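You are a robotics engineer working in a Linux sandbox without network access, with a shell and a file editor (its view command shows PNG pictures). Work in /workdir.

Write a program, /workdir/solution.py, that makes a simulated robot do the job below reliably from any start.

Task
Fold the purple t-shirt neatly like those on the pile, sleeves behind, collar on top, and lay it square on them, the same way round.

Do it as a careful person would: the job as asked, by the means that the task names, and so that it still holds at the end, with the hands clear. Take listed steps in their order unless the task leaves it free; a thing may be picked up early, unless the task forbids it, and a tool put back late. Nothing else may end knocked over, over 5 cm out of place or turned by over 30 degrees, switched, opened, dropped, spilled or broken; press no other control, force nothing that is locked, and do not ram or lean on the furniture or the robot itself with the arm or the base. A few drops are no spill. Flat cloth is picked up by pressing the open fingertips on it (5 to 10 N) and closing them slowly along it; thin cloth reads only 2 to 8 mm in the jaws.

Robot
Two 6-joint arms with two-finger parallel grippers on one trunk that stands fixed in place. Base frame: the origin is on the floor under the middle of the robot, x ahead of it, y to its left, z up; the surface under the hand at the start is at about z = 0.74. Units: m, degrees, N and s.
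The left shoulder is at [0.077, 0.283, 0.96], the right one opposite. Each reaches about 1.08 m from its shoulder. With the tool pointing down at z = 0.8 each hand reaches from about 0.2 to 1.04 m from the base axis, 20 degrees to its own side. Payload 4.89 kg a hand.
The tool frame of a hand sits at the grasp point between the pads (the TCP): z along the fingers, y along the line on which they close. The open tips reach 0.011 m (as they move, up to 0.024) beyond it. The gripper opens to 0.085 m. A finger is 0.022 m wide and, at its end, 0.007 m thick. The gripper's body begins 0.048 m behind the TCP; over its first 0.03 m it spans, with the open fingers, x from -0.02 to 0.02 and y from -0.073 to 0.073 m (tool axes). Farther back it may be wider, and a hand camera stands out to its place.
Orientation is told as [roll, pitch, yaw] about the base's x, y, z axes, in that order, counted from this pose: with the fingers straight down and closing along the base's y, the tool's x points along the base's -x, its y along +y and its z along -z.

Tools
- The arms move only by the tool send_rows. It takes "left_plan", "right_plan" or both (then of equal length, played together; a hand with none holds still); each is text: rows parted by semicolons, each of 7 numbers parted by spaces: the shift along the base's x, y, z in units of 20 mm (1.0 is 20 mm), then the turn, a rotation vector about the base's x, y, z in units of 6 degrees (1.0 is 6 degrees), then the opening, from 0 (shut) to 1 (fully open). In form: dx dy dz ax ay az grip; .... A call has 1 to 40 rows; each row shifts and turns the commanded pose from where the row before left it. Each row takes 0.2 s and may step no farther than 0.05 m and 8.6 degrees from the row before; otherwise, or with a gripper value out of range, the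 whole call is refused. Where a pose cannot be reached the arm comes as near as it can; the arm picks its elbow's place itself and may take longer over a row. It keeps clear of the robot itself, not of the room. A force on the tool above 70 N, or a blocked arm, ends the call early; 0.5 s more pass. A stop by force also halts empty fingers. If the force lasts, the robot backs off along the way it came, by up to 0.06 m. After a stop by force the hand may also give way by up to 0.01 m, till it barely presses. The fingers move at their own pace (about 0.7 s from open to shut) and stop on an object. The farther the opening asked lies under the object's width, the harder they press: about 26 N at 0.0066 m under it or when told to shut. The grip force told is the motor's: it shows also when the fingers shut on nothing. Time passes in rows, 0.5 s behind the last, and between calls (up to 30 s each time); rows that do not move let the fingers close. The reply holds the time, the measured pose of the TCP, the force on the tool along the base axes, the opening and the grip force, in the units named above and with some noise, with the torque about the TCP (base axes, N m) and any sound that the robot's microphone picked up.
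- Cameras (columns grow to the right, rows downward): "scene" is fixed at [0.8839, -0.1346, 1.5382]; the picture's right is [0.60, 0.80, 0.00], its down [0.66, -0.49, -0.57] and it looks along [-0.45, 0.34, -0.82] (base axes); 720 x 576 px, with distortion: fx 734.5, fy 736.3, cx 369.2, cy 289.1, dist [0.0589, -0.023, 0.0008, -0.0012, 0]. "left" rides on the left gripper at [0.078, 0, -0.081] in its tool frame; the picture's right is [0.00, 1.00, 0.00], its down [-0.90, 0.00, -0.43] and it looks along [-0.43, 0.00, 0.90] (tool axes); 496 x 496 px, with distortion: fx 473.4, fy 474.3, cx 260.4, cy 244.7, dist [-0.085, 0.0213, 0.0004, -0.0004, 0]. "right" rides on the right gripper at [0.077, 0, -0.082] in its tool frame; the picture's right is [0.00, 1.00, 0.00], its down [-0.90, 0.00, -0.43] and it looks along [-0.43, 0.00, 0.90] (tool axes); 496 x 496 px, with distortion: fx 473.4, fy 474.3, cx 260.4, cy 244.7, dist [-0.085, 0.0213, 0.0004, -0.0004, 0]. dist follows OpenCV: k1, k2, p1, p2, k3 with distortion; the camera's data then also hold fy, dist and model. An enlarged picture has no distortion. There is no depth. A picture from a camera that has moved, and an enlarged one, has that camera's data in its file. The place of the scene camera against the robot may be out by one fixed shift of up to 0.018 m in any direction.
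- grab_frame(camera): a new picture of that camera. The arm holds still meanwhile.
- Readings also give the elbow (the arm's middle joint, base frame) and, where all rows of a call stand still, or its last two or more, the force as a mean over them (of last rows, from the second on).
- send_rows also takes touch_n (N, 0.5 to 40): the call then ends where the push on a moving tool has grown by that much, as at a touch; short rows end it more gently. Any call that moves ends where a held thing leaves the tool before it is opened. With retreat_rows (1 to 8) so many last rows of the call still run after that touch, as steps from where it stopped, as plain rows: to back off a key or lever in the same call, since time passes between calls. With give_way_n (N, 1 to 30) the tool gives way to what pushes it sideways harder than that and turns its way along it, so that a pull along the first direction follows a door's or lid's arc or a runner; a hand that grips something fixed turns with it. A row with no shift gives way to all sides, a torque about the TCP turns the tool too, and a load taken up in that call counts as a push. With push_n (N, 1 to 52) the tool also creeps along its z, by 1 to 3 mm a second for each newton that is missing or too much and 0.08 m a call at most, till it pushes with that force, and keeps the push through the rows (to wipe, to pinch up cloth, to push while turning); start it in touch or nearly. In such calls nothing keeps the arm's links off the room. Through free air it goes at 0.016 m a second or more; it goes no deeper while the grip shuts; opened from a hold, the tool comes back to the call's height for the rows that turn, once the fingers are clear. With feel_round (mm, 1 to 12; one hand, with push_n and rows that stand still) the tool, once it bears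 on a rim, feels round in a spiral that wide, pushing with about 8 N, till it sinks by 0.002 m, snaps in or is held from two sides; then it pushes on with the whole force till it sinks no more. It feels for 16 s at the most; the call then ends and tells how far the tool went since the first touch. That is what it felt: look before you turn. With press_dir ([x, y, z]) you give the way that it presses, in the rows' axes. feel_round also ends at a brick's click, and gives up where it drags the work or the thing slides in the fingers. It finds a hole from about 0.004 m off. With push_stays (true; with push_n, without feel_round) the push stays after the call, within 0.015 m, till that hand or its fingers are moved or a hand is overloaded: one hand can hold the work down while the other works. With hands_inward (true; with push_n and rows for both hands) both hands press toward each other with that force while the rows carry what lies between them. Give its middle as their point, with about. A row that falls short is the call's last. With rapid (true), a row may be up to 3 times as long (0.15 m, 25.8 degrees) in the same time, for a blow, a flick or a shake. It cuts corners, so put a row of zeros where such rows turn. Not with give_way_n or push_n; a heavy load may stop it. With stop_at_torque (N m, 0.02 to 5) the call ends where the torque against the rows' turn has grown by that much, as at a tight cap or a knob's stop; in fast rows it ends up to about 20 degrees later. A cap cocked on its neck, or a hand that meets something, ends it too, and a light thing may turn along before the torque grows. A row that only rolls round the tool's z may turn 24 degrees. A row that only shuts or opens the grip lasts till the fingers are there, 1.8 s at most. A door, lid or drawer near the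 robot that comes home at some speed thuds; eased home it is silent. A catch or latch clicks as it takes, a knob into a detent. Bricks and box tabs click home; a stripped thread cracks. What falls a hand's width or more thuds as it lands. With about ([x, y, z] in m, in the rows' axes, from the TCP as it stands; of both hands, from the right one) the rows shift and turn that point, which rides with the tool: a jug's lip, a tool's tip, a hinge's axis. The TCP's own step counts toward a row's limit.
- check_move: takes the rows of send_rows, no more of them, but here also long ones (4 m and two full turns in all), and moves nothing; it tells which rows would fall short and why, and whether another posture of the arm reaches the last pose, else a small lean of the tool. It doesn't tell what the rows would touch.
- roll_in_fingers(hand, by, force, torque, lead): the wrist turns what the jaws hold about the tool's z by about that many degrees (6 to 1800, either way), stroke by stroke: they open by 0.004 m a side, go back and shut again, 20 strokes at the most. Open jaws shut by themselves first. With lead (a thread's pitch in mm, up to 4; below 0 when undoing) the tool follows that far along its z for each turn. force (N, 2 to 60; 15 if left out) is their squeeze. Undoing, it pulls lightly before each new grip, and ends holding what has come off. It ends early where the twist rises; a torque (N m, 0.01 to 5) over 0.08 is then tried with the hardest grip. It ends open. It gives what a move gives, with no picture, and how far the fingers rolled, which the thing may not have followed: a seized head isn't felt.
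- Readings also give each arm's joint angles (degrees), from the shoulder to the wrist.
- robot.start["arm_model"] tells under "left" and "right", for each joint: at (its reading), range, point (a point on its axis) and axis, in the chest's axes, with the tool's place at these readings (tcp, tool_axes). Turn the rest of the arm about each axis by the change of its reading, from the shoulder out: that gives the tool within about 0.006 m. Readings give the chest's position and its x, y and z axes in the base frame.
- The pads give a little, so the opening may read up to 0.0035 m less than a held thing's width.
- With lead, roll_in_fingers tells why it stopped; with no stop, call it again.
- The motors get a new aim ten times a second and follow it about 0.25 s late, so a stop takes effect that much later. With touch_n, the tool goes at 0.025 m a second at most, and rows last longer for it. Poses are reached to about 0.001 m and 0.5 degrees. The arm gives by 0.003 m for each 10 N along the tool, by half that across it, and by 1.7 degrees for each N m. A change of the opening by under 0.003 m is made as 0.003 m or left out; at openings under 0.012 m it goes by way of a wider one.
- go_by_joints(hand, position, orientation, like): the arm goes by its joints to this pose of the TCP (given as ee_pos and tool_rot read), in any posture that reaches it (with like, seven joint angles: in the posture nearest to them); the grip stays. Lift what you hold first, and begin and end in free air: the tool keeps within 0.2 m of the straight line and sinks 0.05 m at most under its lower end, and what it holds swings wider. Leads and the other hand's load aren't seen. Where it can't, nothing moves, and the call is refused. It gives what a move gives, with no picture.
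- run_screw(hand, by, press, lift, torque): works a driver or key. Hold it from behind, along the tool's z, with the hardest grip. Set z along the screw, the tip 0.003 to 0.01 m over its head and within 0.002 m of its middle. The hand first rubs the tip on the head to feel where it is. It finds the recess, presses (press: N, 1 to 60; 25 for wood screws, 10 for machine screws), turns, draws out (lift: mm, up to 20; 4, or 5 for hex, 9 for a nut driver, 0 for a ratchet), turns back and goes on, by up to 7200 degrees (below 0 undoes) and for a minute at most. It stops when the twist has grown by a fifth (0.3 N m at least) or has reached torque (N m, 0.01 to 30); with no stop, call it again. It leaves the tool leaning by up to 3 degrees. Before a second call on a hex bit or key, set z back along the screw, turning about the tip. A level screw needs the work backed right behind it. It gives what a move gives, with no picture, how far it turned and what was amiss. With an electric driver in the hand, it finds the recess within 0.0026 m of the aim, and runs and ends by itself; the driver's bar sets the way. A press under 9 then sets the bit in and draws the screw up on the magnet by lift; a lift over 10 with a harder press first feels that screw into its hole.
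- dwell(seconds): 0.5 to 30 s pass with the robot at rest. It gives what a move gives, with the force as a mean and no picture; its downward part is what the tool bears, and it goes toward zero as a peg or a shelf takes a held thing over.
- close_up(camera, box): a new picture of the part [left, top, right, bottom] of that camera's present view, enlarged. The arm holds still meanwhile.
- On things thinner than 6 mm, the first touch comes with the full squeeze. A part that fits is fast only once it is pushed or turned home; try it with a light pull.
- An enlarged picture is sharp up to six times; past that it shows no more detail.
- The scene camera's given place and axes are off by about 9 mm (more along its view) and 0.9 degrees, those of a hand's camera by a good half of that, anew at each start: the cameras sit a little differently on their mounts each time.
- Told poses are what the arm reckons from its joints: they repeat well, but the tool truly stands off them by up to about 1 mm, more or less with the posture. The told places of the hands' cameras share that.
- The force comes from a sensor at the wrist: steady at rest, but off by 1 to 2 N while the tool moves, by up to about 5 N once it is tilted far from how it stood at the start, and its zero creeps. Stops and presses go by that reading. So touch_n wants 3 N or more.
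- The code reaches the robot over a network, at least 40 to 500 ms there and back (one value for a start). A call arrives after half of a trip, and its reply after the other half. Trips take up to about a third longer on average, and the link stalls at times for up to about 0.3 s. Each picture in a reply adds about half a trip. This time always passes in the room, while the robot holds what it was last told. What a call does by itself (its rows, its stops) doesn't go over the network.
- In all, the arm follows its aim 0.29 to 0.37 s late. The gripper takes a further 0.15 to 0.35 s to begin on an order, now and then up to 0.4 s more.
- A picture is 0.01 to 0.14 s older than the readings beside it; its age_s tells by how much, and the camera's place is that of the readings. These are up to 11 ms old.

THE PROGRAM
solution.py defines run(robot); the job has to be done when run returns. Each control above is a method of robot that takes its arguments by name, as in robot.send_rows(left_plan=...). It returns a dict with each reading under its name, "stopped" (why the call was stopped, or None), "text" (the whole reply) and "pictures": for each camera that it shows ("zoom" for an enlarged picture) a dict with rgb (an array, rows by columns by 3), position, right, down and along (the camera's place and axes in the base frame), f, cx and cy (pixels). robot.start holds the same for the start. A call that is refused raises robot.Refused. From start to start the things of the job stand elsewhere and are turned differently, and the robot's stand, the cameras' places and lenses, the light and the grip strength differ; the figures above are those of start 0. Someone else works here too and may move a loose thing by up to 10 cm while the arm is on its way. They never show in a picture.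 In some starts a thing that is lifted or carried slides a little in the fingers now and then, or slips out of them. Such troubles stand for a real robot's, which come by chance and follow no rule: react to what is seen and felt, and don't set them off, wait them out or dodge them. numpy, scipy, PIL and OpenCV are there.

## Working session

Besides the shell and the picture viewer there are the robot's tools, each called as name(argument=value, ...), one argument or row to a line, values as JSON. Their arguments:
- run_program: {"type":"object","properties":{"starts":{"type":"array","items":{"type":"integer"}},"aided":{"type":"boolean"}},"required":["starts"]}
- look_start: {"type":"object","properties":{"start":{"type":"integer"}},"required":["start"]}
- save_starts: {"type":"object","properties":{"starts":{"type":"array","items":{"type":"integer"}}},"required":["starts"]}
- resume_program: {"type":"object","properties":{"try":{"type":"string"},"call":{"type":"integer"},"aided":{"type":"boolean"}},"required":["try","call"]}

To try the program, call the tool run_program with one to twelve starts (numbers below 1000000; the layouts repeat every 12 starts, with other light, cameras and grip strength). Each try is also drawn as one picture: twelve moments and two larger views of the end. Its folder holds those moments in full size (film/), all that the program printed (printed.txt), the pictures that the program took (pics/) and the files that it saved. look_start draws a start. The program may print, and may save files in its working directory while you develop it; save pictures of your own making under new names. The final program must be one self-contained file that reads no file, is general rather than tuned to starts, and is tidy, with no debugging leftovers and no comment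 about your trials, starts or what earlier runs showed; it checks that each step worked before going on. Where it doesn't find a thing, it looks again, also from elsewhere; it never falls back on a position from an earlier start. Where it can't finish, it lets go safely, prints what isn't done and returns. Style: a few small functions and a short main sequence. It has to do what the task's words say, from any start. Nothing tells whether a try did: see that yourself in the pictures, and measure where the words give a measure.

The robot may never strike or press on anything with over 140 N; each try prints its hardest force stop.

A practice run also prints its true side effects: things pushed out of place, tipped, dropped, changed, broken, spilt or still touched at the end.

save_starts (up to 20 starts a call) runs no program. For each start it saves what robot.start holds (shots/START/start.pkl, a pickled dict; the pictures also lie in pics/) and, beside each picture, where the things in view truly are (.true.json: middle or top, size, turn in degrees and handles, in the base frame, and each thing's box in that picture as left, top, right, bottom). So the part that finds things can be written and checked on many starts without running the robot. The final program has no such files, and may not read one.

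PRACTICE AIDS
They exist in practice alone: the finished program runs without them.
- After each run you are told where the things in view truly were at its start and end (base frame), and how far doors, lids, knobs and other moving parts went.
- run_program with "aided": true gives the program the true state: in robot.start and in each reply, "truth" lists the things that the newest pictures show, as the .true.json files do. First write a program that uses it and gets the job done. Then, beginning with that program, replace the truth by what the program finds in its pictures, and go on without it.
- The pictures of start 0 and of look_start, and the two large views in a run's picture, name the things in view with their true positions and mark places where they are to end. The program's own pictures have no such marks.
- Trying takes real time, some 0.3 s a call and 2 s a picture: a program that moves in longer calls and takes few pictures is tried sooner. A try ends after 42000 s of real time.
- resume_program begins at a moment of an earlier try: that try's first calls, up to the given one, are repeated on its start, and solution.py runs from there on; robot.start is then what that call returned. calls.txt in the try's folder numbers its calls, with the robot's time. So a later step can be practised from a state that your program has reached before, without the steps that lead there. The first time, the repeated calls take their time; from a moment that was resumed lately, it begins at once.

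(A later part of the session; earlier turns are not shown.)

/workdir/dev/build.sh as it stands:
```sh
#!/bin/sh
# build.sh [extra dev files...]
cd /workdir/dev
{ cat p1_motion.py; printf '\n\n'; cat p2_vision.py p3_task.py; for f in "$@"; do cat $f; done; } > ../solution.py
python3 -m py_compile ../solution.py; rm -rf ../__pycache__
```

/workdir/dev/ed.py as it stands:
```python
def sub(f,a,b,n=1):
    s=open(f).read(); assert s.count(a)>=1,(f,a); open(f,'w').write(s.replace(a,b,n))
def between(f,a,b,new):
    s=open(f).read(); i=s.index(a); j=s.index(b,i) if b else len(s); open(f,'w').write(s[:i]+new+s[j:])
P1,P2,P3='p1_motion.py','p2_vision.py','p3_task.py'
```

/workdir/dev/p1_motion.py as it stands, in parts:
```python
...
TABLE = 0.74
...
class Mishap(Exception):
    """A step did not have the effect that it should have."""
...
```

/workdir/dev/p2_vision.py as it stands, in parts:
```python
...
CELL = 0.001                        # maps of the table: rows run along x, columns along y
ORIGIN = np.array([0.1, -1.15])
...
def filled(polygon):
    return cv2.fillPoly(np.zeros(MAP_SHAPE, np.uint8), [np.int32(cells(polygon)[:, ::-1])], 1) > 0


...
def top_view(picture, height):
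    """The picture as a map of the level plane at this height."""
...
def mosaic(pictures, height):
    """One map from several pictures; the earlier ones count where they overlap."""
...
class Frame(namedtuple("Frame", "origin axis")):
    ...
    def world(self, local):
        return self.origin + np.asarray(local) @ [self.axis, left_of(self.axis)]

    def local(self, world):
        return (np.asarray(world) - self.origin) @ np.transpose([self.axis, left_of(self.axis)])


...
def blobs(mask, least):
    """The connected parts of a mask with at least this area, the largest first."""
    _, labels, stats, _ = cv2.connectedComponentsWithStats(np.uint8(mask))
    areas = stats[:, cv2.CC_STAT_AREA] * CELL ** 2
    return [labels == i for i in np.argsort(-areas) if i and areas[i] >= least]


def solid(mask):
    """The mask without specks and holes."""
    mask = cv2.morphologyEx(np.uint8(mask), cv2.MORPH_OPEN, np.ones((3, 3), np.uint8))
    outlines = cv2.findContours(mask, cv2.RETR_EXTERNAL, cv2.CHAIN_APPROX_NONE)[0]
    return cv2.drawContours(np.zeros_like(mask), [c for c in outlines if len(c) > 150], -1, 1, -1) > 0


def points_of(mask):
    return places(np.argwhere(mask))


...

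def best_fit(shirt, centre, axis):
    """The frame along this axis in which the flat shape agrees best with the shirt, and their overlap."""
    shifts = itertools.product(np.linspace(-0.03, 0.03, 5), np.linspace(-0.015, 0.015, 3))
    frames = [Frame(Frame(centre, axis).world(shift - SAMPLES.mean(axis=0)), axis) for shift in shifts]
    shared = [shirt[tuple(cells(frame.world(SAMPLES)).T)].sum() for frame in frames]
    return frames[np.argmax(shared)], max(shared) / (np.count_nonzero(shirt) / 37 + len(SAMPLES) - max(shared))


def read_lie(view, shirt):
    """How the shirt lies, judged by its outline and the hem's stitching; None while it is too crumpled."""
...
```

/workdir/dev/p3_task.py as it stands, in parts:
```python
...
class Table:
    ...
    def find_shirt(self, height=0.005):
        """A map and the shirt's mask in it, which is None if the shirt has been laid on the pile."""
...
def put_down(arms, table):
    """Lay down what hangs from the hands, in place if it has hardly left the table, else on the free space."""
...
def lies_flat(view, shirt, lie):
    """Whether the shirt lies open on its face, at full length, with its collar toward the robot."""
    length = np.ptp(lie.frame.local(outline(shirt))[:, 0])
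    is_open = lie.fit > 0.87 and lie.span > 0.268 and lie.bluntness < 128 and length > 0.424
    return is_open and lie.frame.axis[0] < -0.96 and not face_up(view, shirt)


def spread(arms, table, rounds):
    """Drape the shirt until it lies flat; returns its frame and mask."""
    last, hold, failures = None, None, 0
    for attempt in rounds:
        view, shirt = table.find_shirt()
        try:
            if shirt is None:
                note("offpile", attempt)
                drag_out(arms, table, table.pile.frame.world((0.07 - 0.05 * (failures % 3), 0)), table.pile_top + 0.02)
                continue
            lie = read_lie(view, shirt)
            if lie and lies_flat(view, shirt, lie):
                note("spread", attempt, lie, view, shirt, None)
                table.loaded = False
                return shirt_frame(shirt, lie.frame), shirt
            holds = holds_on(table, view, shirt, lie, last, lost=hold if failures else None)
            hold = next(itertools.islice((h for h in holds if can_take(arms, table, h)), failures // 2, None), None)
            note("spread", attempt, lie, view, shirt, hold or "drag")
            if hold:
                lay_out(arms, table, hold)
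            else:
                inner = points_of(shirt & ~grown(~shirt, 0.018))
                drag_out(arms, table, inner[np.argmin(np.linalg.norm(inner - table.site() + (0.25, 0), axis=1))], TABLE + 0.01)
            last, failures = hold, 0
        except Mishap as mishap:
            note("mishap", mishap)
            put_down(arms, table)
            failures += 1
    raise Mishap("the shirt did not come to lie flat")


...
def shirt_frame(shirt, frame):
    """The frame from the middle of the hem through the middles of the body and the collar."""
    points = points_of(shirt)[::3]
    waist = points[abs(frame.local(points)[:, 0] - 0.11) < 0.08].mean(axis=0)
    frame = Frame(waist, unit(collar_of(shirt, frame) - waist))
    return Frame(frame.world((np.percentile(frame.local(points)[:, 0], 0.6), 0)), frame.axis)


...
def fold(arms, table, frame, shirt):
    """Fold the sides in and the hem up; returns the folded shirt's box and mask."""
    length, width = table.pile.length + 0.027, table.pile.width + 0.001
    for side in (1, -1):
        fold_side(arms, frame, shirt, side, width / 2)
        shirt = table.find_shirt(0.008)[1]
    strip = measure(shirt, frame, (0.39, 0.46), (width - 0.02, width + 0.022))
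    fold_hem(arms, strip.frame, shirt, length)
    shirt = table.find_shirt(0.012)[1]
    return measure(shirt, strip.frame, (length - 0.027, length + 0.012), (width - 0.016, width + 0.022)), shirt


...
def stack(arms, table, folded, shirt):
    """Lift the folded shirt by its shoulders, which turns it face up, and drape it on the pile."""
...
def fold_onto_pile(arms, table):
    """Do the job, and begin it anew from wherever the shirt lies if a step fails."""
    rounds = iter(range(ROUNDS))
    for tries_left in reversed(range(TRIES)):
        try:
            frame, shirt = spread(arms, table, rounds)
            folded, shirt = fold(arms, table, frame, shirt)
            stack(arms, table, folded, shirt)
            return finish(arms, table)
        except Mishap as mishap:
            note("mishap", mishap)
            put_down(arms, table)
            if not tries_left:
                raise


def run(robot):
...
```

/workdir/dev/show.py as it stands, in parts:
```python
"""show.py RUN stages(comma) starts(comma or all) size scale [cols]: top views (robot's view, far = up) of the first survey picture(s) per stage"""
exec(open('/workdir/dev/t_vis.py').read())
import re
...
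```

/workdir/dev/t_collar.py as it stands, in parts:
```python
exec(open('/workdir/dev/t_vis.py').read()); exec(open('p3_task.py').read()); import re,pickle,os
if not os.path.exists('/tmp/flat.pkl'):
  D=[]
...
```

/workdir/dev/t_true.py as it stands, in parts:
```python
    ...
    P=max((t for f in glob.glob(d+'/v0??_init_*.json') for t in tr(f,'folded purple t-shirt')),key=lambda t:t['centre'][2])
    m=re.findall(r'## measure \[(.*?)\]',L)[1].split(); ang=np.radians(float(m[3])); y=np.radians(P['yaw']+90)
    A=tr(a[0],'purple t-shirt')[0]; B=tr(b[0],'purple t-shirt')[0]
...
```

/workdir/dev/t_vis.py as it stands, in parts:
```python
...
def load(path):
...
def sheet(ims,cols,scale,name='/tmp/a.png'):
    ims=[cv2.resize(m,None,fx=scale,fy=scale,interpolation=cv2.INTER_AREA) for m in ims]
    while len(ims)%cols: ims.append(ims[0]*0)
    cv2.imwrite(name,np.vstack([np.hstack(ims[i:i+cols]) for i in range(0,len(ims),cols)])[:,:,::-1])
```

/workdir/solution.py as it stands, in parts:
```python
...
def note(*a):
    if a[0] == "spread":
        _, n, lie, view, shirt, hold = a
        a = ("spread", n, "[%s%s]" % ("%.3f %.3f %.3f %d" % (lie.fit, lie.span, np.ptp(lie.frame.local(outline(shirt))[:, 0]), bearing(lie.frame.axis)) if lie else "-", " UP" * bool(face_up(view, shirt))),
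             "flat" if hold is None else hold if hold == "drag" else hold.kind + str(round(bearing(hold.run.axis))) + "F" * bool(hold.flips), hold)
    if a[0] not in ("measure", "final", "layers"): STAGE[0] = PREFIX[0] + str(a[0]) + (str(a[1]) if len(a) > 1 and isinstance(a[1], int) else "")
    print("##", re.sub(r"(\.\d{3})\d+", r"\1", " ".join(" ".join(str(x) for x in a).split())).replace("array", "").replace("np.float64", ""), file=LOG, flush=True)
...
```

View /tmp/a.png

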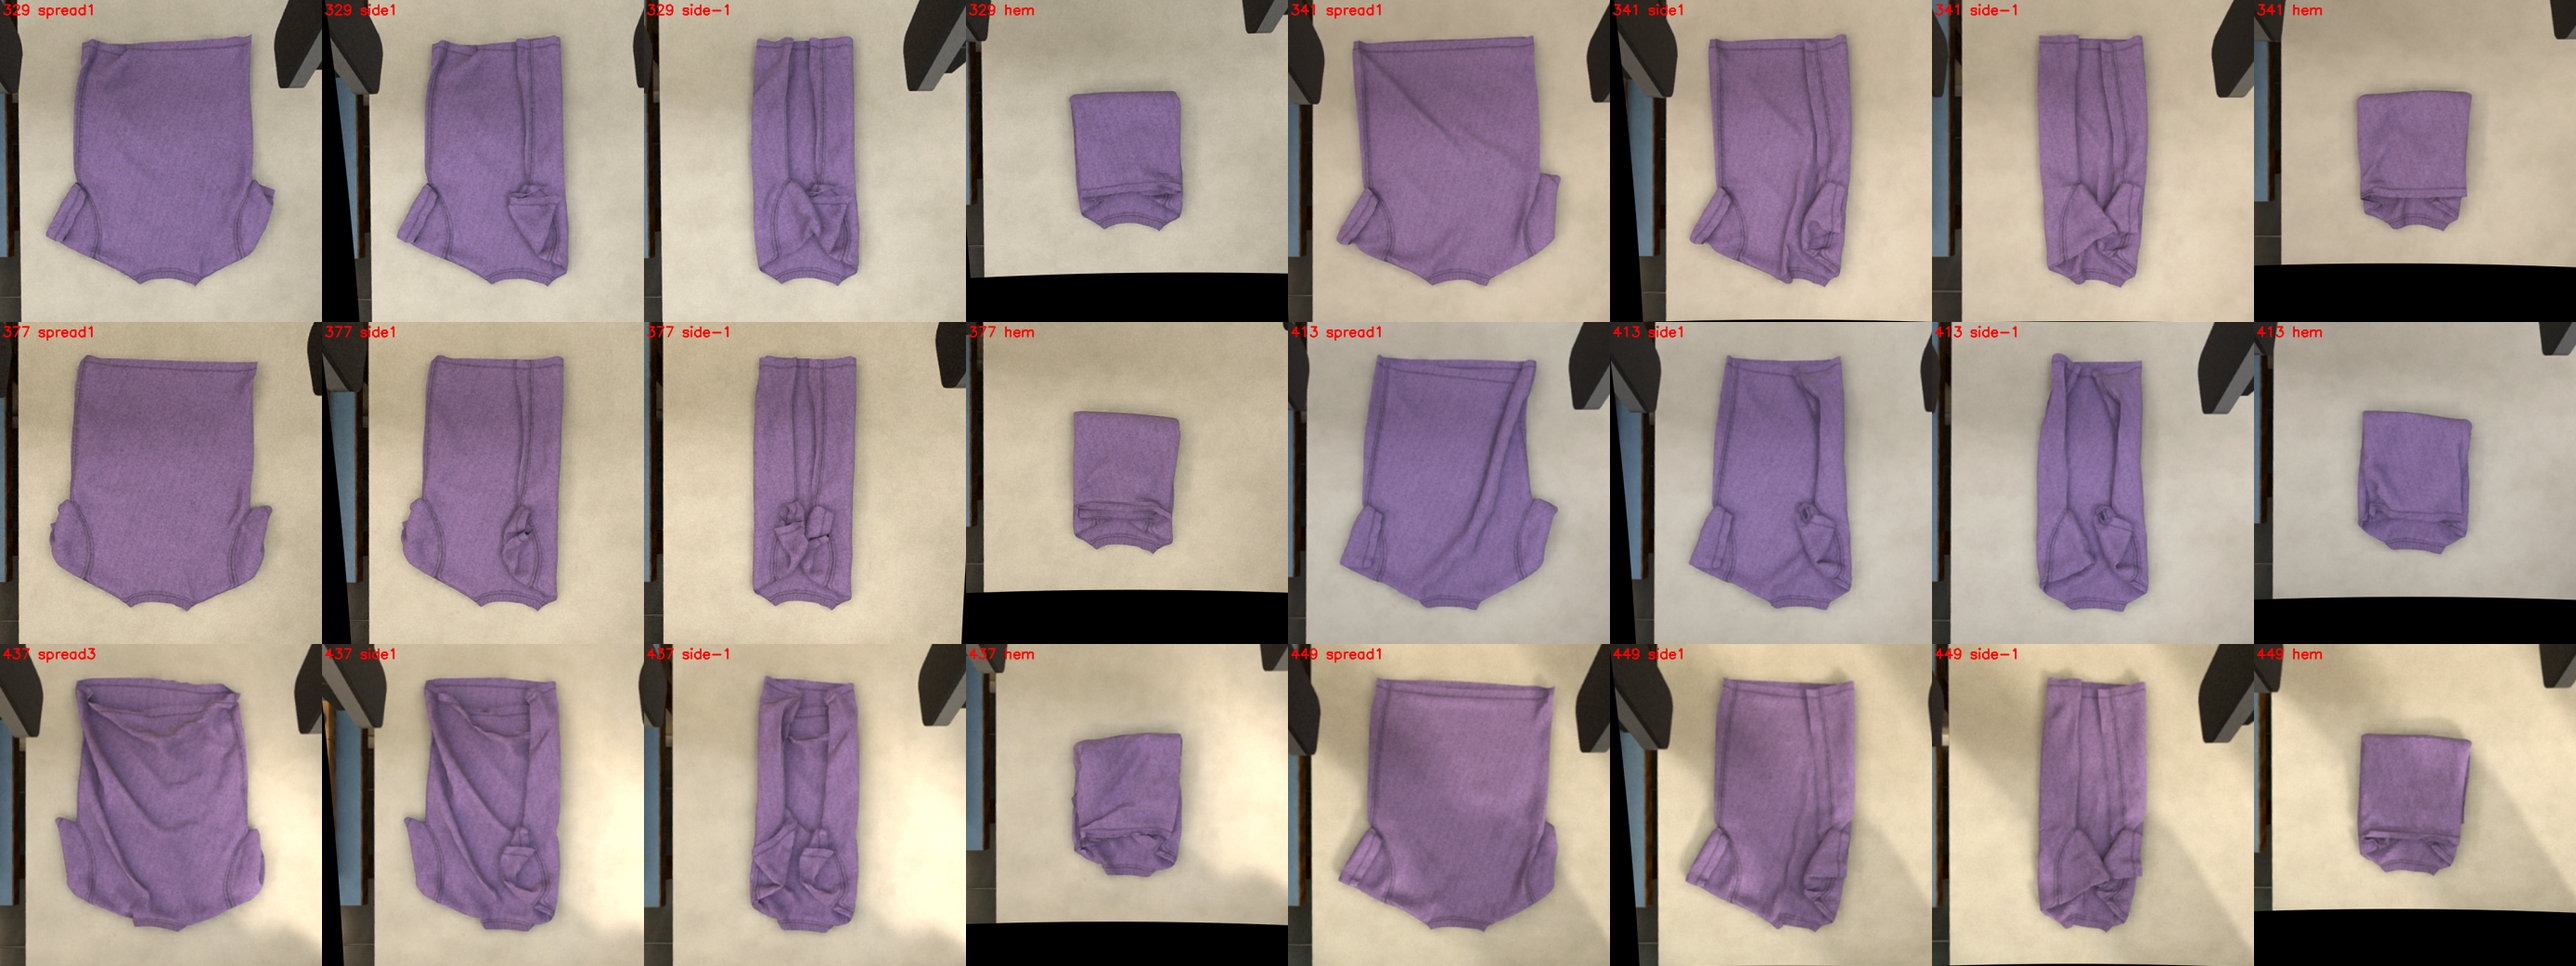

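```bash
cd /workdir/dev; cat t_vis.py; cat > t_flat.py <<'E'
exec(open('/workdir/dev/t_vis.py').read()); import re,pickle
from multiprocessing import Pool
def jobs():
    for r in ('022','023','029','031','032','033'):
        for d in sorted(glob.glob(f'/workdir/runs/{r}_start*')):
            L=open(d+'/log.txt').read().split('\n')
            for i,l in enumerate(L):
                if l.startswith('## spread') and 'flat' in l:
                    fs=[]; j=i-1
                    while j>0 and not L[j].startswith('##'):
                        m=re.match(r'\[\d+ (v\d+_\S+_(left|right))\]',L[j])
                        if m: fs.insert(0,d+'/'+m[1])
                        j-=1
                    h=None; nz=None
                    for k in range(i+1,len(L)):
                        if L[k].startswith('## spread') or L[k].startswith('## offpile'): break
                        m=re.search(r"done_right\].*'neck': \[[^]]*, ([\d.]+)\].*'top_z': ([\d.]+)",L[k])
                        if m: h=float(m[2])*1000-782; nz=float(m[1])*1000-782
                    if fs: yield d[-3:],l,fs[-4:],h,nz
def work(j):
    k,l,fs,h,nz=j
    P=[load(f) for f in fs]
    if len(P)>3: P=P[-1:]
    v=mosaic(P,TABLE+0.005); B=blobs(solid(v.purple),0.06)
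    if not B: return None
    sh=B[0]; lie=read_lie(v,sh)
    if not lie: return None
    g=np.stack(np.meshgrid(np.arange(-0.03,0.47,0.001),np.arange(-0.25,0.25,0.001),indexing='ij'),-1); c=np.float32((lie.frame.world(g)-ORIGIN)/CELL)
    im=cv2.remap(v.rgb,c[...,1],c[...,0],cv2.INTER_LINEAR); m=cv2.remap(np.uint8(sh),c[...,1],c[...,0],cv2.INTER_NEAREST)
    T=[t for t in (P[0].get('truth') or []) if t['name']=='purple t-shirt']
    return dict(k=k,l=l,h=h,nz=nz,im=im,m=m,fit=lie.fit,span=lie.span,top=T[0]['top_z'] if T else None,fs=fs)
R=[r for r in Pool(8).map(work,list(jobs())) if r]
pickle.dump(R,open('/tmp/flat.pkl','wb')); print(len(R))
E
python3 t_flat.py; cat > t_flat2.py <<'E'
exec(open('/workdir/dev/t_vis.py').read()); import pickle
R=pickle.load(open('/tmp/flat.pkl','rb')); ims=[]
for r in R:
    g=np.log(np.float32(r['im']).mean(2)+6); d=abs(cv2.GaussianBlur(g,(0,0),2.5)-cv2.GaussianBlur(g,(0,0),7))
    body=d[30+45:30+350,250-105:250+105]; r['ridge']=np.mean(body>0.035); r['rms']=np.sqrt(np.mean(body**2))
for r in sorted(R,key=lambda r:-r['rms']):
    print(r['k'],'fit %.3f span %.3f rms %.4f ridge %.3f'%(r['fit'],r['span'],r['rms'],r['ridge']),'top',r['top'],'h',r['h'] and round(r['h']),r['nz'] and round(r['nz']))
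    im=np.uint8(np.clip(np.float32(r['im'])*(125/np.median(r['im'][r['m']>0].mean(1))),0,255)); cv2.putText(im,'%s %.0f h%s'%(r['k'],r['rms']*1e4,r['h'] and round(r['h'])),(4,30),0,1.1,(255,0,0),2); ims.append(im)
sheet(ims[:32],8,0.45)
E
python3 t_flat2.py
```

```text
import glob, json, sys, time
exec(open('p1_motion.py').read()+open('p2_vision.py').read()+open('p3_task.py').read()); note=lambda *a:None
def load(path):
    d=json.load(open(path+'.json')); d={k:(np.array(v,float) if isinstance(v,list) and k!='truth' else v) for k,v in d.items()}
    d['rgb']=cv2.imread(path+'.png')[:,:,::-1].copy()
    if 'hand_pose' in d: d['free']=finger_mask(d,d['hand_pose'],d['width']); return corrected(d,d['error'])
    A=axes(d); zt=0.9025*A[2]-0.43*A[1]; yt=A[0]; xt=np.cross(yt,zt)
    tcp=d['position']-0.078*xt+0.081*zt
    class R: start={'left_ee_pos':tcp,'left_tool_rot':Rotation.from_matrix(np.column_stack([-xt,yt,-zt])).as_euler('xyz',degrees=True)}
    d['free']=finger_mask(d,Arms(R).at('left'),0.085)
    return d
def crop(im,mask,size=600):
    c=np.argwhere(mask); c=((c.min(0)+c.max(0))//2)
    im=np.pad(im,((size,size),(size,size),(0,0))); return im[c[0]+size//2:c[0]+size*3//2,c[1]+size//2:c[1]+size*3//2]
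def pt(p): return tuple(int(v) for v in cells(p)[::-1])
def sheet(ims,cols,scale,name='/tmp/a.png'):
    ims=[cv2.resize(m,None,fx=scale,fy=scale,interpolation=cv2.INTER_AREA) for m in ims]
    while len(ims)%cols: ims.append(ims[0]*0)
    cv2.imwrite(name,np.vstack([np.hstack(ims[i:i+cols]) for i in range(0,len(ims),cols)])[:,:,::-1])
79
310 fit 0.919 span 0.265 rms 0.0326 ridge 0.128 top 0.773 h None None
437 fit 0.885 span 0.283 rms 0.0319 ridge 0.188 top 0.771 h 47 25
413 fit 0.879 span 0.273 rms 0.0288 ridge 0.127 top 0.774 h 54 1
259 fit 0.906 span 0.280 rms 0.0280 ridge 0.145 top 0.772 h 46 2
246 fit 0.907 span 0.288 rms 0.0273 ridge 0.118 top 0.772 h 40 4
265 fit 0.922 span 0.282 rms 0.0269 ridge 0.107 top 0.772 h 44 1
233 fit 0.908 span 0.308 rms 0.0266 ridge 0.109 top 0.768 h 49 19
289 fit 0.904 span 0.297 rms 0.0258 ridge 0.108 top 0.773 h 47 8
231 fit 0.909 span 0.297 rms 0.0255 ridge 0.096 top 0.77 h 38 4
234 fit 0.925 span 0.286 rms 0.0252 ridge 0.073 top 0.772 h 37 1
311 fit 0.922 span 0.284 rms 0.0248 ridge 0.110 top 0.774 h None None
229 fit 0.892 span 0.272 rms 0.0240 ridge 0.097 top 0.773 h 48 12
281 fit 0.926 span 0.277 rms 0.0239 ridge 0.067 top 0.772 h 40 1
299 fit 0.917 span 0.282 rms 0.0239 ridge 0.107 top 0.773 h 41 3
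295 fit 0.901 span 0.312 rms 0.0237 ridge 0.074 top 0.775 h 38 13
253 fit 0.929 span 0.292 rms 0.0235 ridge 0.104 top 0.772 h None None
228 fit 0.927 span 0.302 rms 0.0235 ridge 0.096 top 0.768 h 42 17
307 fit 0.920 span 0.276 rms 0.0229 ridge 0.077 top 0.767 h 33 1
254 fit 0.916 span 0.270 rms 0.0226 ridge 0.084 top 0.769 h 46 1
230 fit 0.906 span 0.272 rms 0.0219 ridge 0.071 top 0.769 h 41 1
243 fit 0.878 span 0.283 rms 0.0216 ridge 0.067 top 0.768 h 42 5
300 fit 0.909 span 0.289 rms 0.0215 ridge 0.080 top 0.77 h 37 5
238 fit 0.927 span 0.299 rms 0.0211 ridge 0.092 top 0.772 h 38 1
306 fit 0.905 span 0.305 rms 0.0207 ridge 0.064 top 0.773 h 41 1
305 fit 0.892 span 0.318 rms 0.0197 ridge 0.044 top 0.769 h 44 1
236 fit 0.928 span 0.295 rms 0.0196 ridge 0.057 top 0.768 h 34 2
247 fit 0.924 span 0.316 rms 0.0194 ridge 0.079 top 0.766 h 43 10
389 fit 0.928 span 0.297 rms 0.0184 ridge 0.051 top 0.765 h 32 7
311 fit 0.935 span 0.277 rms 0.0183 ridge 0.062 top 0.775 h 34 7
249 fit 0.920 span 0.294 rms 0.0180 ridge 0.062 top 0.772 h 49 39
298 fit 0.920 span 0.296 rms 0.0178 ridge 0.060 top 0.776 h 39 6
302 fit 0.920 span 0.303 rms 0.0177 ridge 0.051 top 0.763 h 40 1
255 fit 0.885 span 0.281 rms 0.0174 ridge 0.057 top 0.773 h 37 1
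232 fit 0.905 span 0.313 rms 0.0173 ridge 0.047 top 0.766 h 40 1
261 fit 0.922 span 0.300 rms 0.0171 ridge 0.044 top 0.768 h 39 3
301 fit 0.908 span 0.304 rms 0.0168 ridge 0.042 top 0.773 h 42 2
251 fit 0.918 span 0.316 rms 0.0165 ridge 0.027 top 0.773 h 36 23
263 fit 0.927 span 0.302 rms 0.0159 ridge 0.041 top 0.765 h 33 1
304 fit 0.913 span 0.313 rms 0.0154 ridge 0.036 top 0.768 h 42 1
317 fit 0.929 span 0.302 rms 0.0152 ridge 0.037 top 0.768 h 38 3
294 fit 0.899 span 0.303 rms 0.0148 ridge 0.020 top 0.772 h 42 5
308 fit 0.927 span 0.313 rms 0.0148 ridge 0.030 top 0.771 h 43 1
341 fit 0.915 span 0.311 rms 0.0147 ridge 0.033 top 0.769 h 35 5
296 fit 0.923 span 0.289 rms 0.0146 ridge 0.035 top 0.769 h 36 1
302 fit 0.934 span 0.300 rms 0.0145 ridge 0.022 top 0.766 h 35 1
292 fit 0.914 span 0.310 rms 0.0145 ridge 0.022 top 0.765 h 38 6
240 fit 0.887 span 0.303 rms 0.0144 ridge 0.017 top 0.774 h 38 1
291 fit 0.929 span 0.314 rms 0.0140 ridge 0.022 top 0.767 h 39 10
297 fit 0.917 span 0.317 rms 0.0140 ridge 0.020 top 0.764 h 42 5
244 fit 0.935 span 0.318 rms 0.0139 ridge 0.020 top 0.763 h 36 1
309 fit 0.925 span 0.319 rms 0.0138 ridge 0.028 top 0.768 h 41 5
305 fit 0.929 span 0.319 rms 0.0137 ridge 0.021 top 0.769 h 36 1
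245 fit 0.926 span 0.308 rms 0.0135 ridge 0.021 top 0.768 h 49 30
425 fit 0.913 span 0.318 rms 0.0133 ridge 0.015 top 0.767 h 45 1
353 fit 0.922 span 0.310 rms 0.0133 ridge 0.017 top 0.765 h 33 1
308 fit 0.924 span 0.306 rms 0.0133 ridge 0.015 top 0.769 h 32 1
309 fit 0.927 span 0.291 rms 0.0133 ridge 0.019 top 0.764 h 33 1
252 fit 0.921 span 0.304 rms 0.0128 ridge 0.015 top 0.767 h 50 1
300 fit 0.919 span 0.291 rms 0.0128 ridge 0.021 top 0.783 h 37 1
401 fit 0.915 span 0.298 rms 0.0128 ridge 0.012 top 0.766 h 36 1
308 fit 0.881 span 0.312 rms 0.0127 ridge 0.017 top 0.771 h None None
303 fit 0.920 span 0.295 rms 0.0126 ridge 0.008 top 0.766 h 40 1
241 fit 0.902 span 0.311 rms 0.0123 ridge 0.013 top 0.77 h None None
329 fit 0.923 span 0.291 rms 0.0121 ridge 0.008 top 0.765 h 33 1
449 fit 0.912 span 0.307 rms 0.0120 ridge 0.008 top 0.767 h 35 5
239 fit 0.907 span 0.290 rms 0.0117 ridge 0.007 top 0.771 h 55 1
257 fit 0.931 span 0.306 rms 0.0117 ridge 0.006 top 0.768 h 44 -9
248 fit 0.900 span 0.308 rms 0.0117 ridge 0.003 top 0.767 h 31 1
377 fit 0.927 span 0.298 rms 0.0116 ridge 0.003 top 0.772 h 37 16
365 fit 0.940 span 0.314 rms 0.0115 ridge 0.008 top 0.766 h 35 1
235 fit 0.938 span 0.291 rms 0.0115 ridge 0.006 top 0.763 h None None
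303 fit 0.943 span 0.296 rms 0.0115 ridge 0.006 top 0.77 h 36 1
306 fit 0.911 span 0.313 rms 0.0111 ridge 0.003 top 0.767 h 40 2
288 fit 0.924 span 0.303 rms 0.0111 ridge 0.008 top 0.772 h 38 9
301 fit 0.937 span 0.290 rms 0.0110 ridge 0.004 top 0.773 h 36 1
304 fit 0.931 span 0.272 rms 0.0108 ridge 0.001 top 0.77 h 38 1
307 fit 0.924 span 0.315 rms 0.0107 ridge 0.001 top 0.77 h 34 3
242 fit 0.933 span 0.306 rms 0.0105 ridge 0.001 top 0.763 h 35 1
310 fit 0.923 span 0.301 rms 0.0100 ridge 0.001 top 0.77 h 35 1
```

View /tmp/a.png

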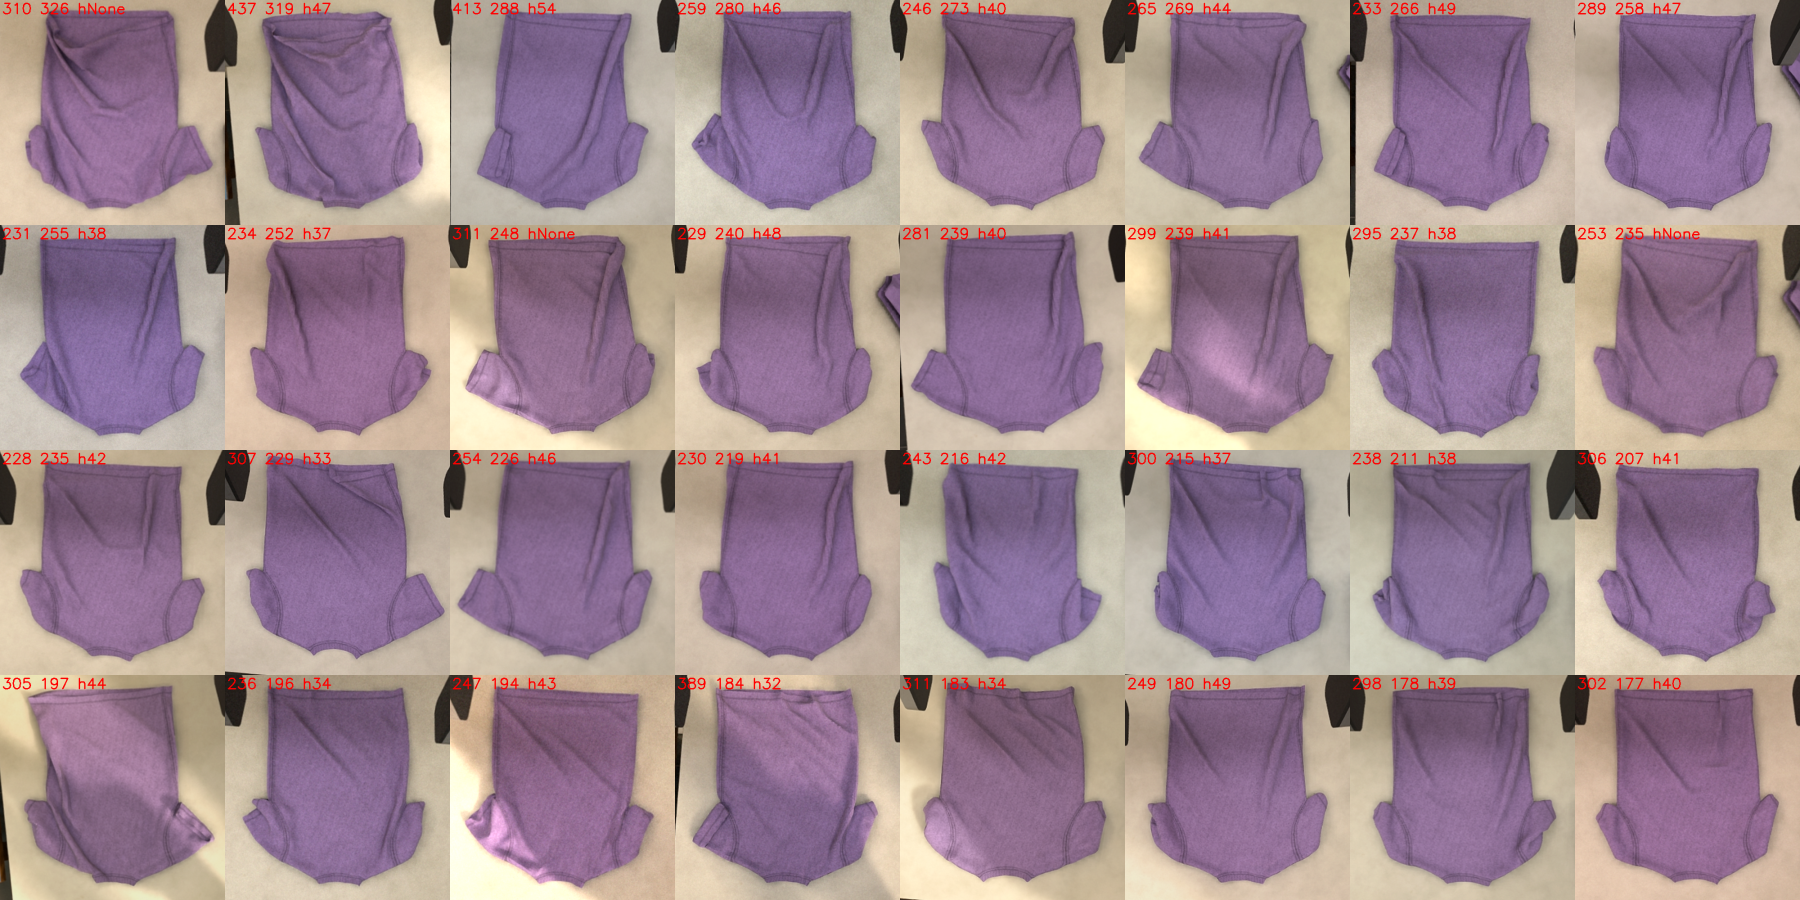

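```bash
cd /workdir/dev; cat > t_flat3.py <<'E'
exec(open('/workdir/dev/t_vis.py').read()); import pickle,re,os
from multiprocessing import Pool
R=pickle.load(open('/tmp/flat.pkl','rb'))
def ridges(view, frame):
    grey = np.log(np.float32(view.rgb).mean(axis=2) + 6)
    body = filled(frame.world([(0.045, -0.105), (0.045, 0.105), (0.35, 0.105), (0.35, -0.105)]))
    return np.std((cv2.GaussianBlur(grey, (0, 0), 2.5) - cv2.GaussianBlur(grey, (0, 0), 7))[body])
def work(r):
    P=[load(f) for f in r['fs']]
    if len(P)>3: P=P[-1:]
    v=mosaic(P,TABLE+0.005); sh=blobs(solid(v.purple),0.06)[0]; lie=read_lie(v,sh); F=shirt_frame(sh,lie.frame)
    d=os.path.dirname(r['fs'][0]); L=open(d+'/log.txt').read().split('\n'); i=L.index(r['l'])
    prev=[l for l in L[:i] if l.startswith('## spread')][-1]; kind=re.search(r'\] (\w+)',prev)[1]
    ext=[]
    for st in ('side1','side-1'):
        f=[m[1] for l in L[i:i+40] if (m:=re.match(r'\[\d+ (v\d+_r?%s_(left|right))\]'%st,l))]
        if f:
            s=blobs(solid(top_view(load(d+'/'+f[0]),TABLE+0.008).purple),0.02); s=max(s,key=lambda b:(b&sh).sum())
            loc=F.local(points_of(s)); sg=1 if st=='side1' else -1
            ext+=[round(1000*np.percentile(sg*loc[:,1],99.9)),round(1000*np.percentile(sg*loc[abs(loc[:,0]-0.12)<0.02,1],99.5))]
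    ms=[re.findall(r'-?\d\.\d*(?:e[-+]\d+)?',l)[1] for l in L[i:i+60] if l.startswith('## measure')][:2]
    return r['k'],kind,round(ridges(v,lie.frame)*1e4),r['h'] and round(r['h']),ext,[round(float(x)*1000) for x in ms]
O=Pool(8).map(work,R)
for o in sorted(O,key=lambda o:(o[1],o[2])): print(*o)
E
python3 t_flat3.py
```

```text
308 edge0F 129 None [107, 91, 104, 99] [205, 217]
305 edge0F 199 44 [90, 83, 94, 93] [179, 183]
310 hem0 102 35 [88, 87, 92, 90] [177, 182]
242 hem0 107 35 [92, 88, 94, 90] [181, 181]
304 hem0 109 38 [91, 84, 89, 90] [174, 176]
307 hem0 109 34 [94, 90, 90, 90] [181, 183]
301 hem0 111 36 [89, 87, 99, 85] [178, 184]
288 hem0 112 38 [89, 86, 86, 85] [172, 177]
306 hem0 113 40 [88, 87, 86, 86] [171, 174]
303 hem0 116 36 [83, 82, 88, 86] [167, 170]
235 hem0 117 None [101, 85, 104, 101] [205, 211]
365 hem0 117 35 [88, 86, 99, 86] [174, 184]
377 hem0 118 37 [84, 83, 93, 92] [172, 178]
239 hem0 119 55 [84, 81, 94, 94] [173, 175]
248 hem0 119 31 [86, 84, 88, 87] [170, 175]
257 hem0 119 44 [83, 83, 97, 93] [177, 180]
329 hem0 123 33 [87, 83, 96, 93] [178, 183]
449 hem0 123 35 [86, 85, 100, 97] [181, 184]
303 hem0 129 40 [95, 85, 86, 82] [176, 181]
401 hem0 129 36 [89, 81, 89, 88] [172, 172]
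252 hem0 130 50 [93, 91, 90, 89] [180, 181]
300 hem0 130 37 [86, 84, 102, 98] [184, 187]
309 hem0 134 33 [89, 88, 97, 86] [175, 178]
353 hem0 135 33 [92, 91, 100, 90] [187, 191]
245 hem0 137 49 [88, 87, 92, 89] [183, 188]
425 hem0 137 45 [92, 83, 97, 93] [181, 187]
305 hem0 139 36 [88, 84, 102, 100] [186, 192]
309 hem0 140 41 [86, 84, 95, 93] [177, 178]
244 hem0 141 36 [88, 87, 96, 94] [180, 183]
291 hem0 143 39 [90, 83, 95, 91] [177, 183]
297 hem0 144 42 [83, 83, 104, 103] [188, 195]
240 hem0 147 38 [103, 86, 102, 99] [193, 192]
296 hem0 147 36 [86, 85, 93, 90] [175, 176]
341 hem0 149 35 [86, 86, 105, 103] [185, 190]
292 hem0 150 38 [86, 82, 94, 90] [175, 178]
294 hem0 150 42 [99, 86, 94, 90] [185, 186]
308 hem0 150 43 [84, 83, 101, 94] [182, 185]
317 hem0 154 38 [90, 89, 97, 93] [185, 193]
304 hem0 156 42 [86, 80, 105, 97] [186, 188]
263 hem0 161 33 [93, 83, 94, 94] [179, 182]
251 hem0 170 36 [85, 84, 100, 99] [181, 184]
261 hem0 172 39 [84, 83, 92, 89] [175, 181]
301 hem0 172 42 [92, 91, 101, 92] [187, 208]
232 hem0 176 40 [95, 91, 103, 98] [193, 202]
255 hem0 176 37 [89, 89, 86, 87] [172, 178]
302 hem0 178 40 [89, 87, 98, 93] [180, 183]
298 hem0 181 39 [92, 82, 94, 88] [178, 181]
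249 hem0 182 49 [90, 81, 88, 88] [176, 180]
311 hem0 185 34 [89, 88, 86, 85] [172, 174]
389 hem0 187 32 [91, 89] [180, 183]
247 hem0 196 43 [88, 84] [186, 191]
236 hem0 199 34 [87, 86, 106, 100] [189, 194]
306 hem0 207 41 [98, 90, 91, 86] [181, 183]
238 hem0 212 38 [93, 85, 92, 90] [179, 184]
243 hem0 217 42 [96, 91, 96, 92] [185, 198]
300 hem0 217 37 [88, 84, 97, 93] [181, 186]
230 hem0 223 41 [91, 80, 91, 91] [172, 174]
254 hem0 228 46 [85, 81, 97, 90] [177, 181]
307 hem0 231 33 [90, 88, 90, 89] [178, 178]
228 hem0 237 42 [88, 81, 99, 86] [177, 185]
253 hem0 237 None [87, 80] []
295 hem0 240 38 [92, 88, 92, 87] [178, 183]
299 hem0 241 41 [90, 90, 95, 89] [181, 187]
229 hem0 242 48 [88, 81, 107, 100] [191, 195]
281 hem0 242 40 [87, 82, 96, 93] [178, 181]
311 hem0 250 None [102, 98, 96, 92] [195]
234 hem0 254 37 [93, 87, 89, 89] [177, 183]
231 hem0 255 38 [93, 85, 100, 99] [185, 190]
289 hem0 259 47 [86, 81, 88, 85] [168, 177]
233 hem0 271 49 [85, 82, 104, 96] [184, 187]
265 hem0 272 44 [88, 87, 97, 89] [181, 185]
246 hem0 274 40 [85, 84, 96, 84] [172, 177]
259 hem0 282 46 [92, 83, 104, 103] [188, 193]
413 hem0 289 54 [91, 84, 100, 91] [186, 188]
241 hem0F 125 None [89, 81] []
308 hem0F 135 32 [94, 90, 100, 90] [189, 196]
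302 hem0F 146 35 [90, 85, 95, 93] [180, 184]
437 hem0F 321 47 [87, 84, 99, 91] [179, 185]
310 hem0F 330 None [94, 89, 116, 111] [205, 218]
```

```bash
cd /workdir/dev; python3 - <<'E'
from ed import *
sub(P2,'''def best_fit(shirt, centre, axis):''','''def ridges(view, frame):
    """How strongly folds shade the body of a spread shirt."""
    grey = np.log(np.float32(view.rgb).mean(axis=2) + 6)
    body = filled(frame.world([(0.045, -0.105), (0.045, 0.105), (0.35, 0.105), (0.35, -0.105)]))
    return np.std((cv2.GaussianBlur(grey, (0, 0), 2.5) - cv2.GaussianBlur(grey, (0, 0), 7))[body])


def best_fit(shirt, centre, axis):''')
sub(P3,'''    """Drape the shirt until it lies flat; returns its frame and mask."""''','''    """Drape the shirt until it lies flat, minding ridges less with each round; returns its frame and mask."""''')
sub(P3,'''            if lie and lies_flat(view, shirt, lie):
''','''            note("measure", "ridges", lie and round(ridges(view, lie.frame), 4))
            if lie and lies_flat(view, shirt, lie) and ridges(view, lie.frame) < 0.023 + 0.001 * attempt:
''')
sub(P3,'''        shirt = table.find_shirt(0.008)[1]
''','''        shirt = table.find_shirt(0.008)[1]
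        if np.percentile(side * frame.local(points_of(shirt))[:, 1], 99.9) > width / 2 + 0.027:
            raise Mishap("a side has not stayed folded in")
''')
sub(P3,'''            note("mishap", mishap)
            put_down(arms, table)
            failures += 1''','''            note("mishap", mishap)
            print(f"Draping the shirt again: {mishap}.")
            put_down(arms, table)
            failures += 1''')
sub(P3,'''            if not tries_left:
                raise
''','''            if not tries_left:
                raise
            print(f"Starting over: {mishap}.")
''')
E
cat > final.sh <<'E'
#!/bin/sh
# final build: no notes
cd /workdir/dev
{ cat p1_motion.py; printf '\n\n'; cat p2_vision.py p3_task.py; } | grep -v '^ *note(' | cat -s | python3 -c "
import sys,re
s=sys.stdin.read()
s=re.sub(r'\n\n(?=(def |class |# ---))',r'\n\n\n',s)
s=re.sub(r'(# -{10,} [^\n]*)\n\n\n',r'\1\n\n',s)
sys.stdout.write(s)" > ../solution.py
python3 -m py_compile ../solution.py; rm -rf ../__pycache__
E
chmod +x final.sh; ./final.sh; awk 'length>120{print FILENAME":"FNR": "$0}' p1_motion.py p2_vision.py p3_task.py | grep -v 'note('; python3 -m pyflakes ../solution.py 2>&1 | head
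```

```text
p1_motion.py:117:         plans = {hand + "_plan": self.plan([self.at(hand)] + [leaned(hand, p) for p in path]) for hand, path in paths.items()}
p2_vision.py:57:     to_ray = axes(picture) @ np.column_stack([(0, CELL, 0), (CELL, 0, 0), np.append(ORIGIN, height) - picture["position"]])
p2_vision.py:61:     magenta -= np.percentile(magenta[(picture["free"] > 0) & (green >= np.percentile(green[picture["free"] > 0], 70))], 30)
p2_vision.py:64:     return View(cv2.remap(picture["rgb"], u, v, cv2.INTER_CUBIC), seen, seen & (cv2.remap(purple, u, v, cv2.INTER_LINEAR) > 0.5))
p2_vision.py:184:             best = np.prod(high - low), Frame(Frame(np.zeros(2), heading(angle)).world((low + high) / 2), heading(angle)), high - low
p2_vision.py:226: HALF_SHAPE = [(0, HALF_WIDTH), (0.255, HALF_WIDTH), (0.25, 0.19), (0.335, 0.23), (0.39, 0.118), (LENGTH, 0.05), (0.415, 0.02)]
p3_task.py:99:         """Place, height and area of the topmost flower at the pile, from two sights of it, and the picture from above."""
p3_task.py:141:         for target in (self.shirt_place, self.site() + (-0.25, 0.15), self.site() + (-0.25, -0.3), self.pile.frame.origin):
p3_task.py:164:             p = pose(xy, TABLE + 0.011 * abs(np.sin(np.radians(tilt))), yaw + turn, opening / STROKE, tilt * heading(yaw + turn))
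p3_task.py:239:     in_place = all(arms.at(hand)[2] < TABLE + 0.2 and not table.pile_mask(0.03)[tuple(cells(arms.at(hand)[:2]))] for hand in held)
p3_task.py:244:         paths[hand] = [raised(here, TABLE + 0.03 - here[2])] if in_place else [raised(here, max(0, HANG - 0.1 - here[2])), *drape]
p3_task.py:275:     grasps = {hand: edge_grasp(hand, place - 0.011 * heading(yaw), heading(yaw), yaw + turn) if hold.flips else grasp_at(hand, place, yaw)
p3_task.py:299:     let_go(arms, {hand: hold.run.world((0.03, 0) if hold.flips else (0.005, 0.03 * SIDE[hand])) - hold.run.origin for hand in HANDS})
p3_task.py:316:     return [Hold("shoulders", places, table.run(angle), False) for angle in (72, 0) if distances.min(axis=1).max() < tolerance]
p3_task.py:321:     pairs = [pair for pair in itertools.combinations(corners(rim), 2) if np.linalg.norm(pair[0].place - pair[1].place) < 0.38
p3_task.py:384:                 drag_out(arms, table, inner[np.argmin(np.linalg.norm(inner - table.site() + (0.25, 0), axis=1))], TABLE + 0.01)
p3_task.py:400:     tips = [tip for tip in frame.local([corner.place for corner in corners(outline(shirt))]) if tip[0] > top[:, 0].min() - 0.01]
p3_task.py:422:     """Paths that carry cloth over to the goals in low arches; the right wrist ducks under the left arm by `duck` degrees."""
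p3_task.py:447:         grasps[hand] = edge_grasp(hand, frame.world((along, side * across)), -side * left_of(frame.axis), 0, slant=slant[i])
p3_task.py:455:     """Fold one side onto the back: the left hand takes the hem's corner, the right one the sleeve, as far out as it can."""
p3_task.py:471:     low, high = (np.percentile(local[abs(local[:, 0] - top + below) < 0.02, 1], [99, 1]).mean() for below in (0.39, 0.07))
p3_task.py:474:     grasps = {hand: edge_grasp(hand, frame.world((hem[hand], low + across[hand])), frame.axis, -90 * SIDE[hand]) for hand in HANDS}
p3_task.py:515:     lean = leaned(hand, pose(pile.world((hang - folded.length / 2, across)), table.pile_top + 0.03, 0, 0))[4:6] @ left_of(pile.axis)
p3_task.py:517:     grasp = edge_grasp(hand, box.world((edge, -across)), -box.axis, turn, bite, (bite + 0.012) / heading(slant)[0], slant)
p3_task.py:520:     down = [(-0.02, hang + 0.05, 1), (-0.02, hang, 1), (0.03, hang - 0.02, 1), (0.5 * hang + 0.01, 0.65 * hang + 0.01, 0.5),
p3_task.py:522:     path = [pose(box.world((edge - bite - along, -across)), TABLE + z, grasp.pose[3], 0, -lean * left_of(box.axis)) for along, z in up]
p3_task.py:523:     path += [pose(pile.world((along - folded.length / 2 - 0.012, across - 0.002)), table.pile_top + z, bearing(pile.axis) + turn, 0,
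p3_task.py:540:     """With the collar's end lifted, both jaws have to be filled, and no camera on the outside may see a layer left lying."""
p3_task.py:552:     """Take up the collar's end with all its layers, else put it back and try again; returns the hands' paths from there."""
p3_task.py:560:         arms.move({hand: [pose(grasp.pose[:2] + grasp.sweep[:2] + 0.008 * folded.frame.axis, TABLE + 0.025, grasp.pose[3], 0, paths[hand][0][4:6])]
p3_task.py:565:         folded = measure(shirt, folded.frame, (folded.length - 0.02, folded.length + 0.02), (folded.width - 0.015, folded.width + 0.015))
p3_task.py:599:     arms.move({"right": [shifted(start, along * axis) for along in np.clip(np.arange(-9, 7) * 0.004, 0, 0.016)]}, push_n=4)
p3_task.py:610:         cloth = max(blobs(solid(top_view(picture, table.pile_top + 0.02).purple), 0.001), key=lambda blob: np.sum(blob & table.pile_mask(0)))
p3_task.py:618:     if not (abs(along + 0.026) < 0.02 and abs(across) < 0.022 and 0.012 < top - table.pile_top < 0.048 and showing > 0.8):
p3_task.py:620:     if fill < 0.955 or np.any(local.min(axis=0) < -half - (0.022, 0.028)) or np.any(local.max(axis=0) > half + (0.033, 0.027)):
python3.13: No module named pyflakes
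```

```bash
cd /workdir/dev; sed -n 60,90p fake3.py; cp p1_motion.py p1_v11.py; cp p2_vision.py p2_v11.py; cp p3_task.py p3_v11.py; ./build.sh hooks.py; for L in 1 5 8; do python3 fake3.py $L > /tmp/ref$L.out 2>&1; ls /tmp/fake* -d; cp /tmp/fake*/log.txt /tmp/ref$L.log; wc -l /tmp/ref$L.log; grep "^##" /tmp/ref$L.log | cut -c1-80 | tail -32 | tr '\n' ';'; done
```

```text
        for im,mask,z,sh in ((im,mask,0.75,shift),(vp.rgb,pm,0.774,(0,0))):
            k=samp(np.uint8(mask)*255,z,sh)>128; rgb[k]=samp(im,z,sh)[k]
        return dict(s.st,pictures={camera:dict(pic,rgb=rgb)})
robot=F(L)
wd=f'/tmp/fake_start{L}'; os.system(f'rm -rf {wd}; mkdir {wd}'); os.chdir(wd)
ns={}; exec(open("/workdir/solution.py").read(),ns); ns["all_layers_held"]=lambda *a:True; ns['run'](robot)
os.system("grep -v '^\\[' log.txt | cut -c1-200 | tail -8; grep t= log.txt | tail -1 | cut -c1-40")
/tmp/fake_start0
/tmp/fake_start1
/tmp/fake_start10
/tmp/fake_start11
/tmp/fake_start2
/tmp/fake_start3
/tmp/fake_start4
/tmp/fake_start5
/tmp/fake_start6
/tmp/fake_start7
/tmp/fake_start8
/tmp/fake_start9
/tmp/fake_start0
/tmp/fake_start1
/tmp/fake_start10
/tmp/fake_start11
/tmp/fake_start2
/tmp/fake_start3
/tmp/fake_start4
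/tmp/fake_start5
/tmp/fake_start6
/tmp/fake_start7
/tmp/fake_start8
/tmp/fake_start9
/tmp/fake_start0
/tmp/fake_start1
/tmp/fake_start10
/tmp/fake_start11
/tmp/fake_start2
/tmp/fake_start3
/tmp/fake_start4
/tmp/fake_start5
/tmp/fake_start6
/tmp/fake_start7
/tmp/fake_start8
/tmp/fake_start9cp: target '/tmp/ref1.log': No such file or directory
wc: /tmp/ref1.log: No such file or directory
grep: /tmp/ref1.log: No such file or directory
cp: target '/tmp/ref5.log': No such file or directory
wc: /tmp/ref5.log: No such file or directory
grep: /tmp/ref5.log: No such file or directory
cp: target '/tmp/ref8.log': No such file or directory
wc: /tmp/ref8.log: No such file or directory
grep: /tmp/ref8.log: No such file or directory
```

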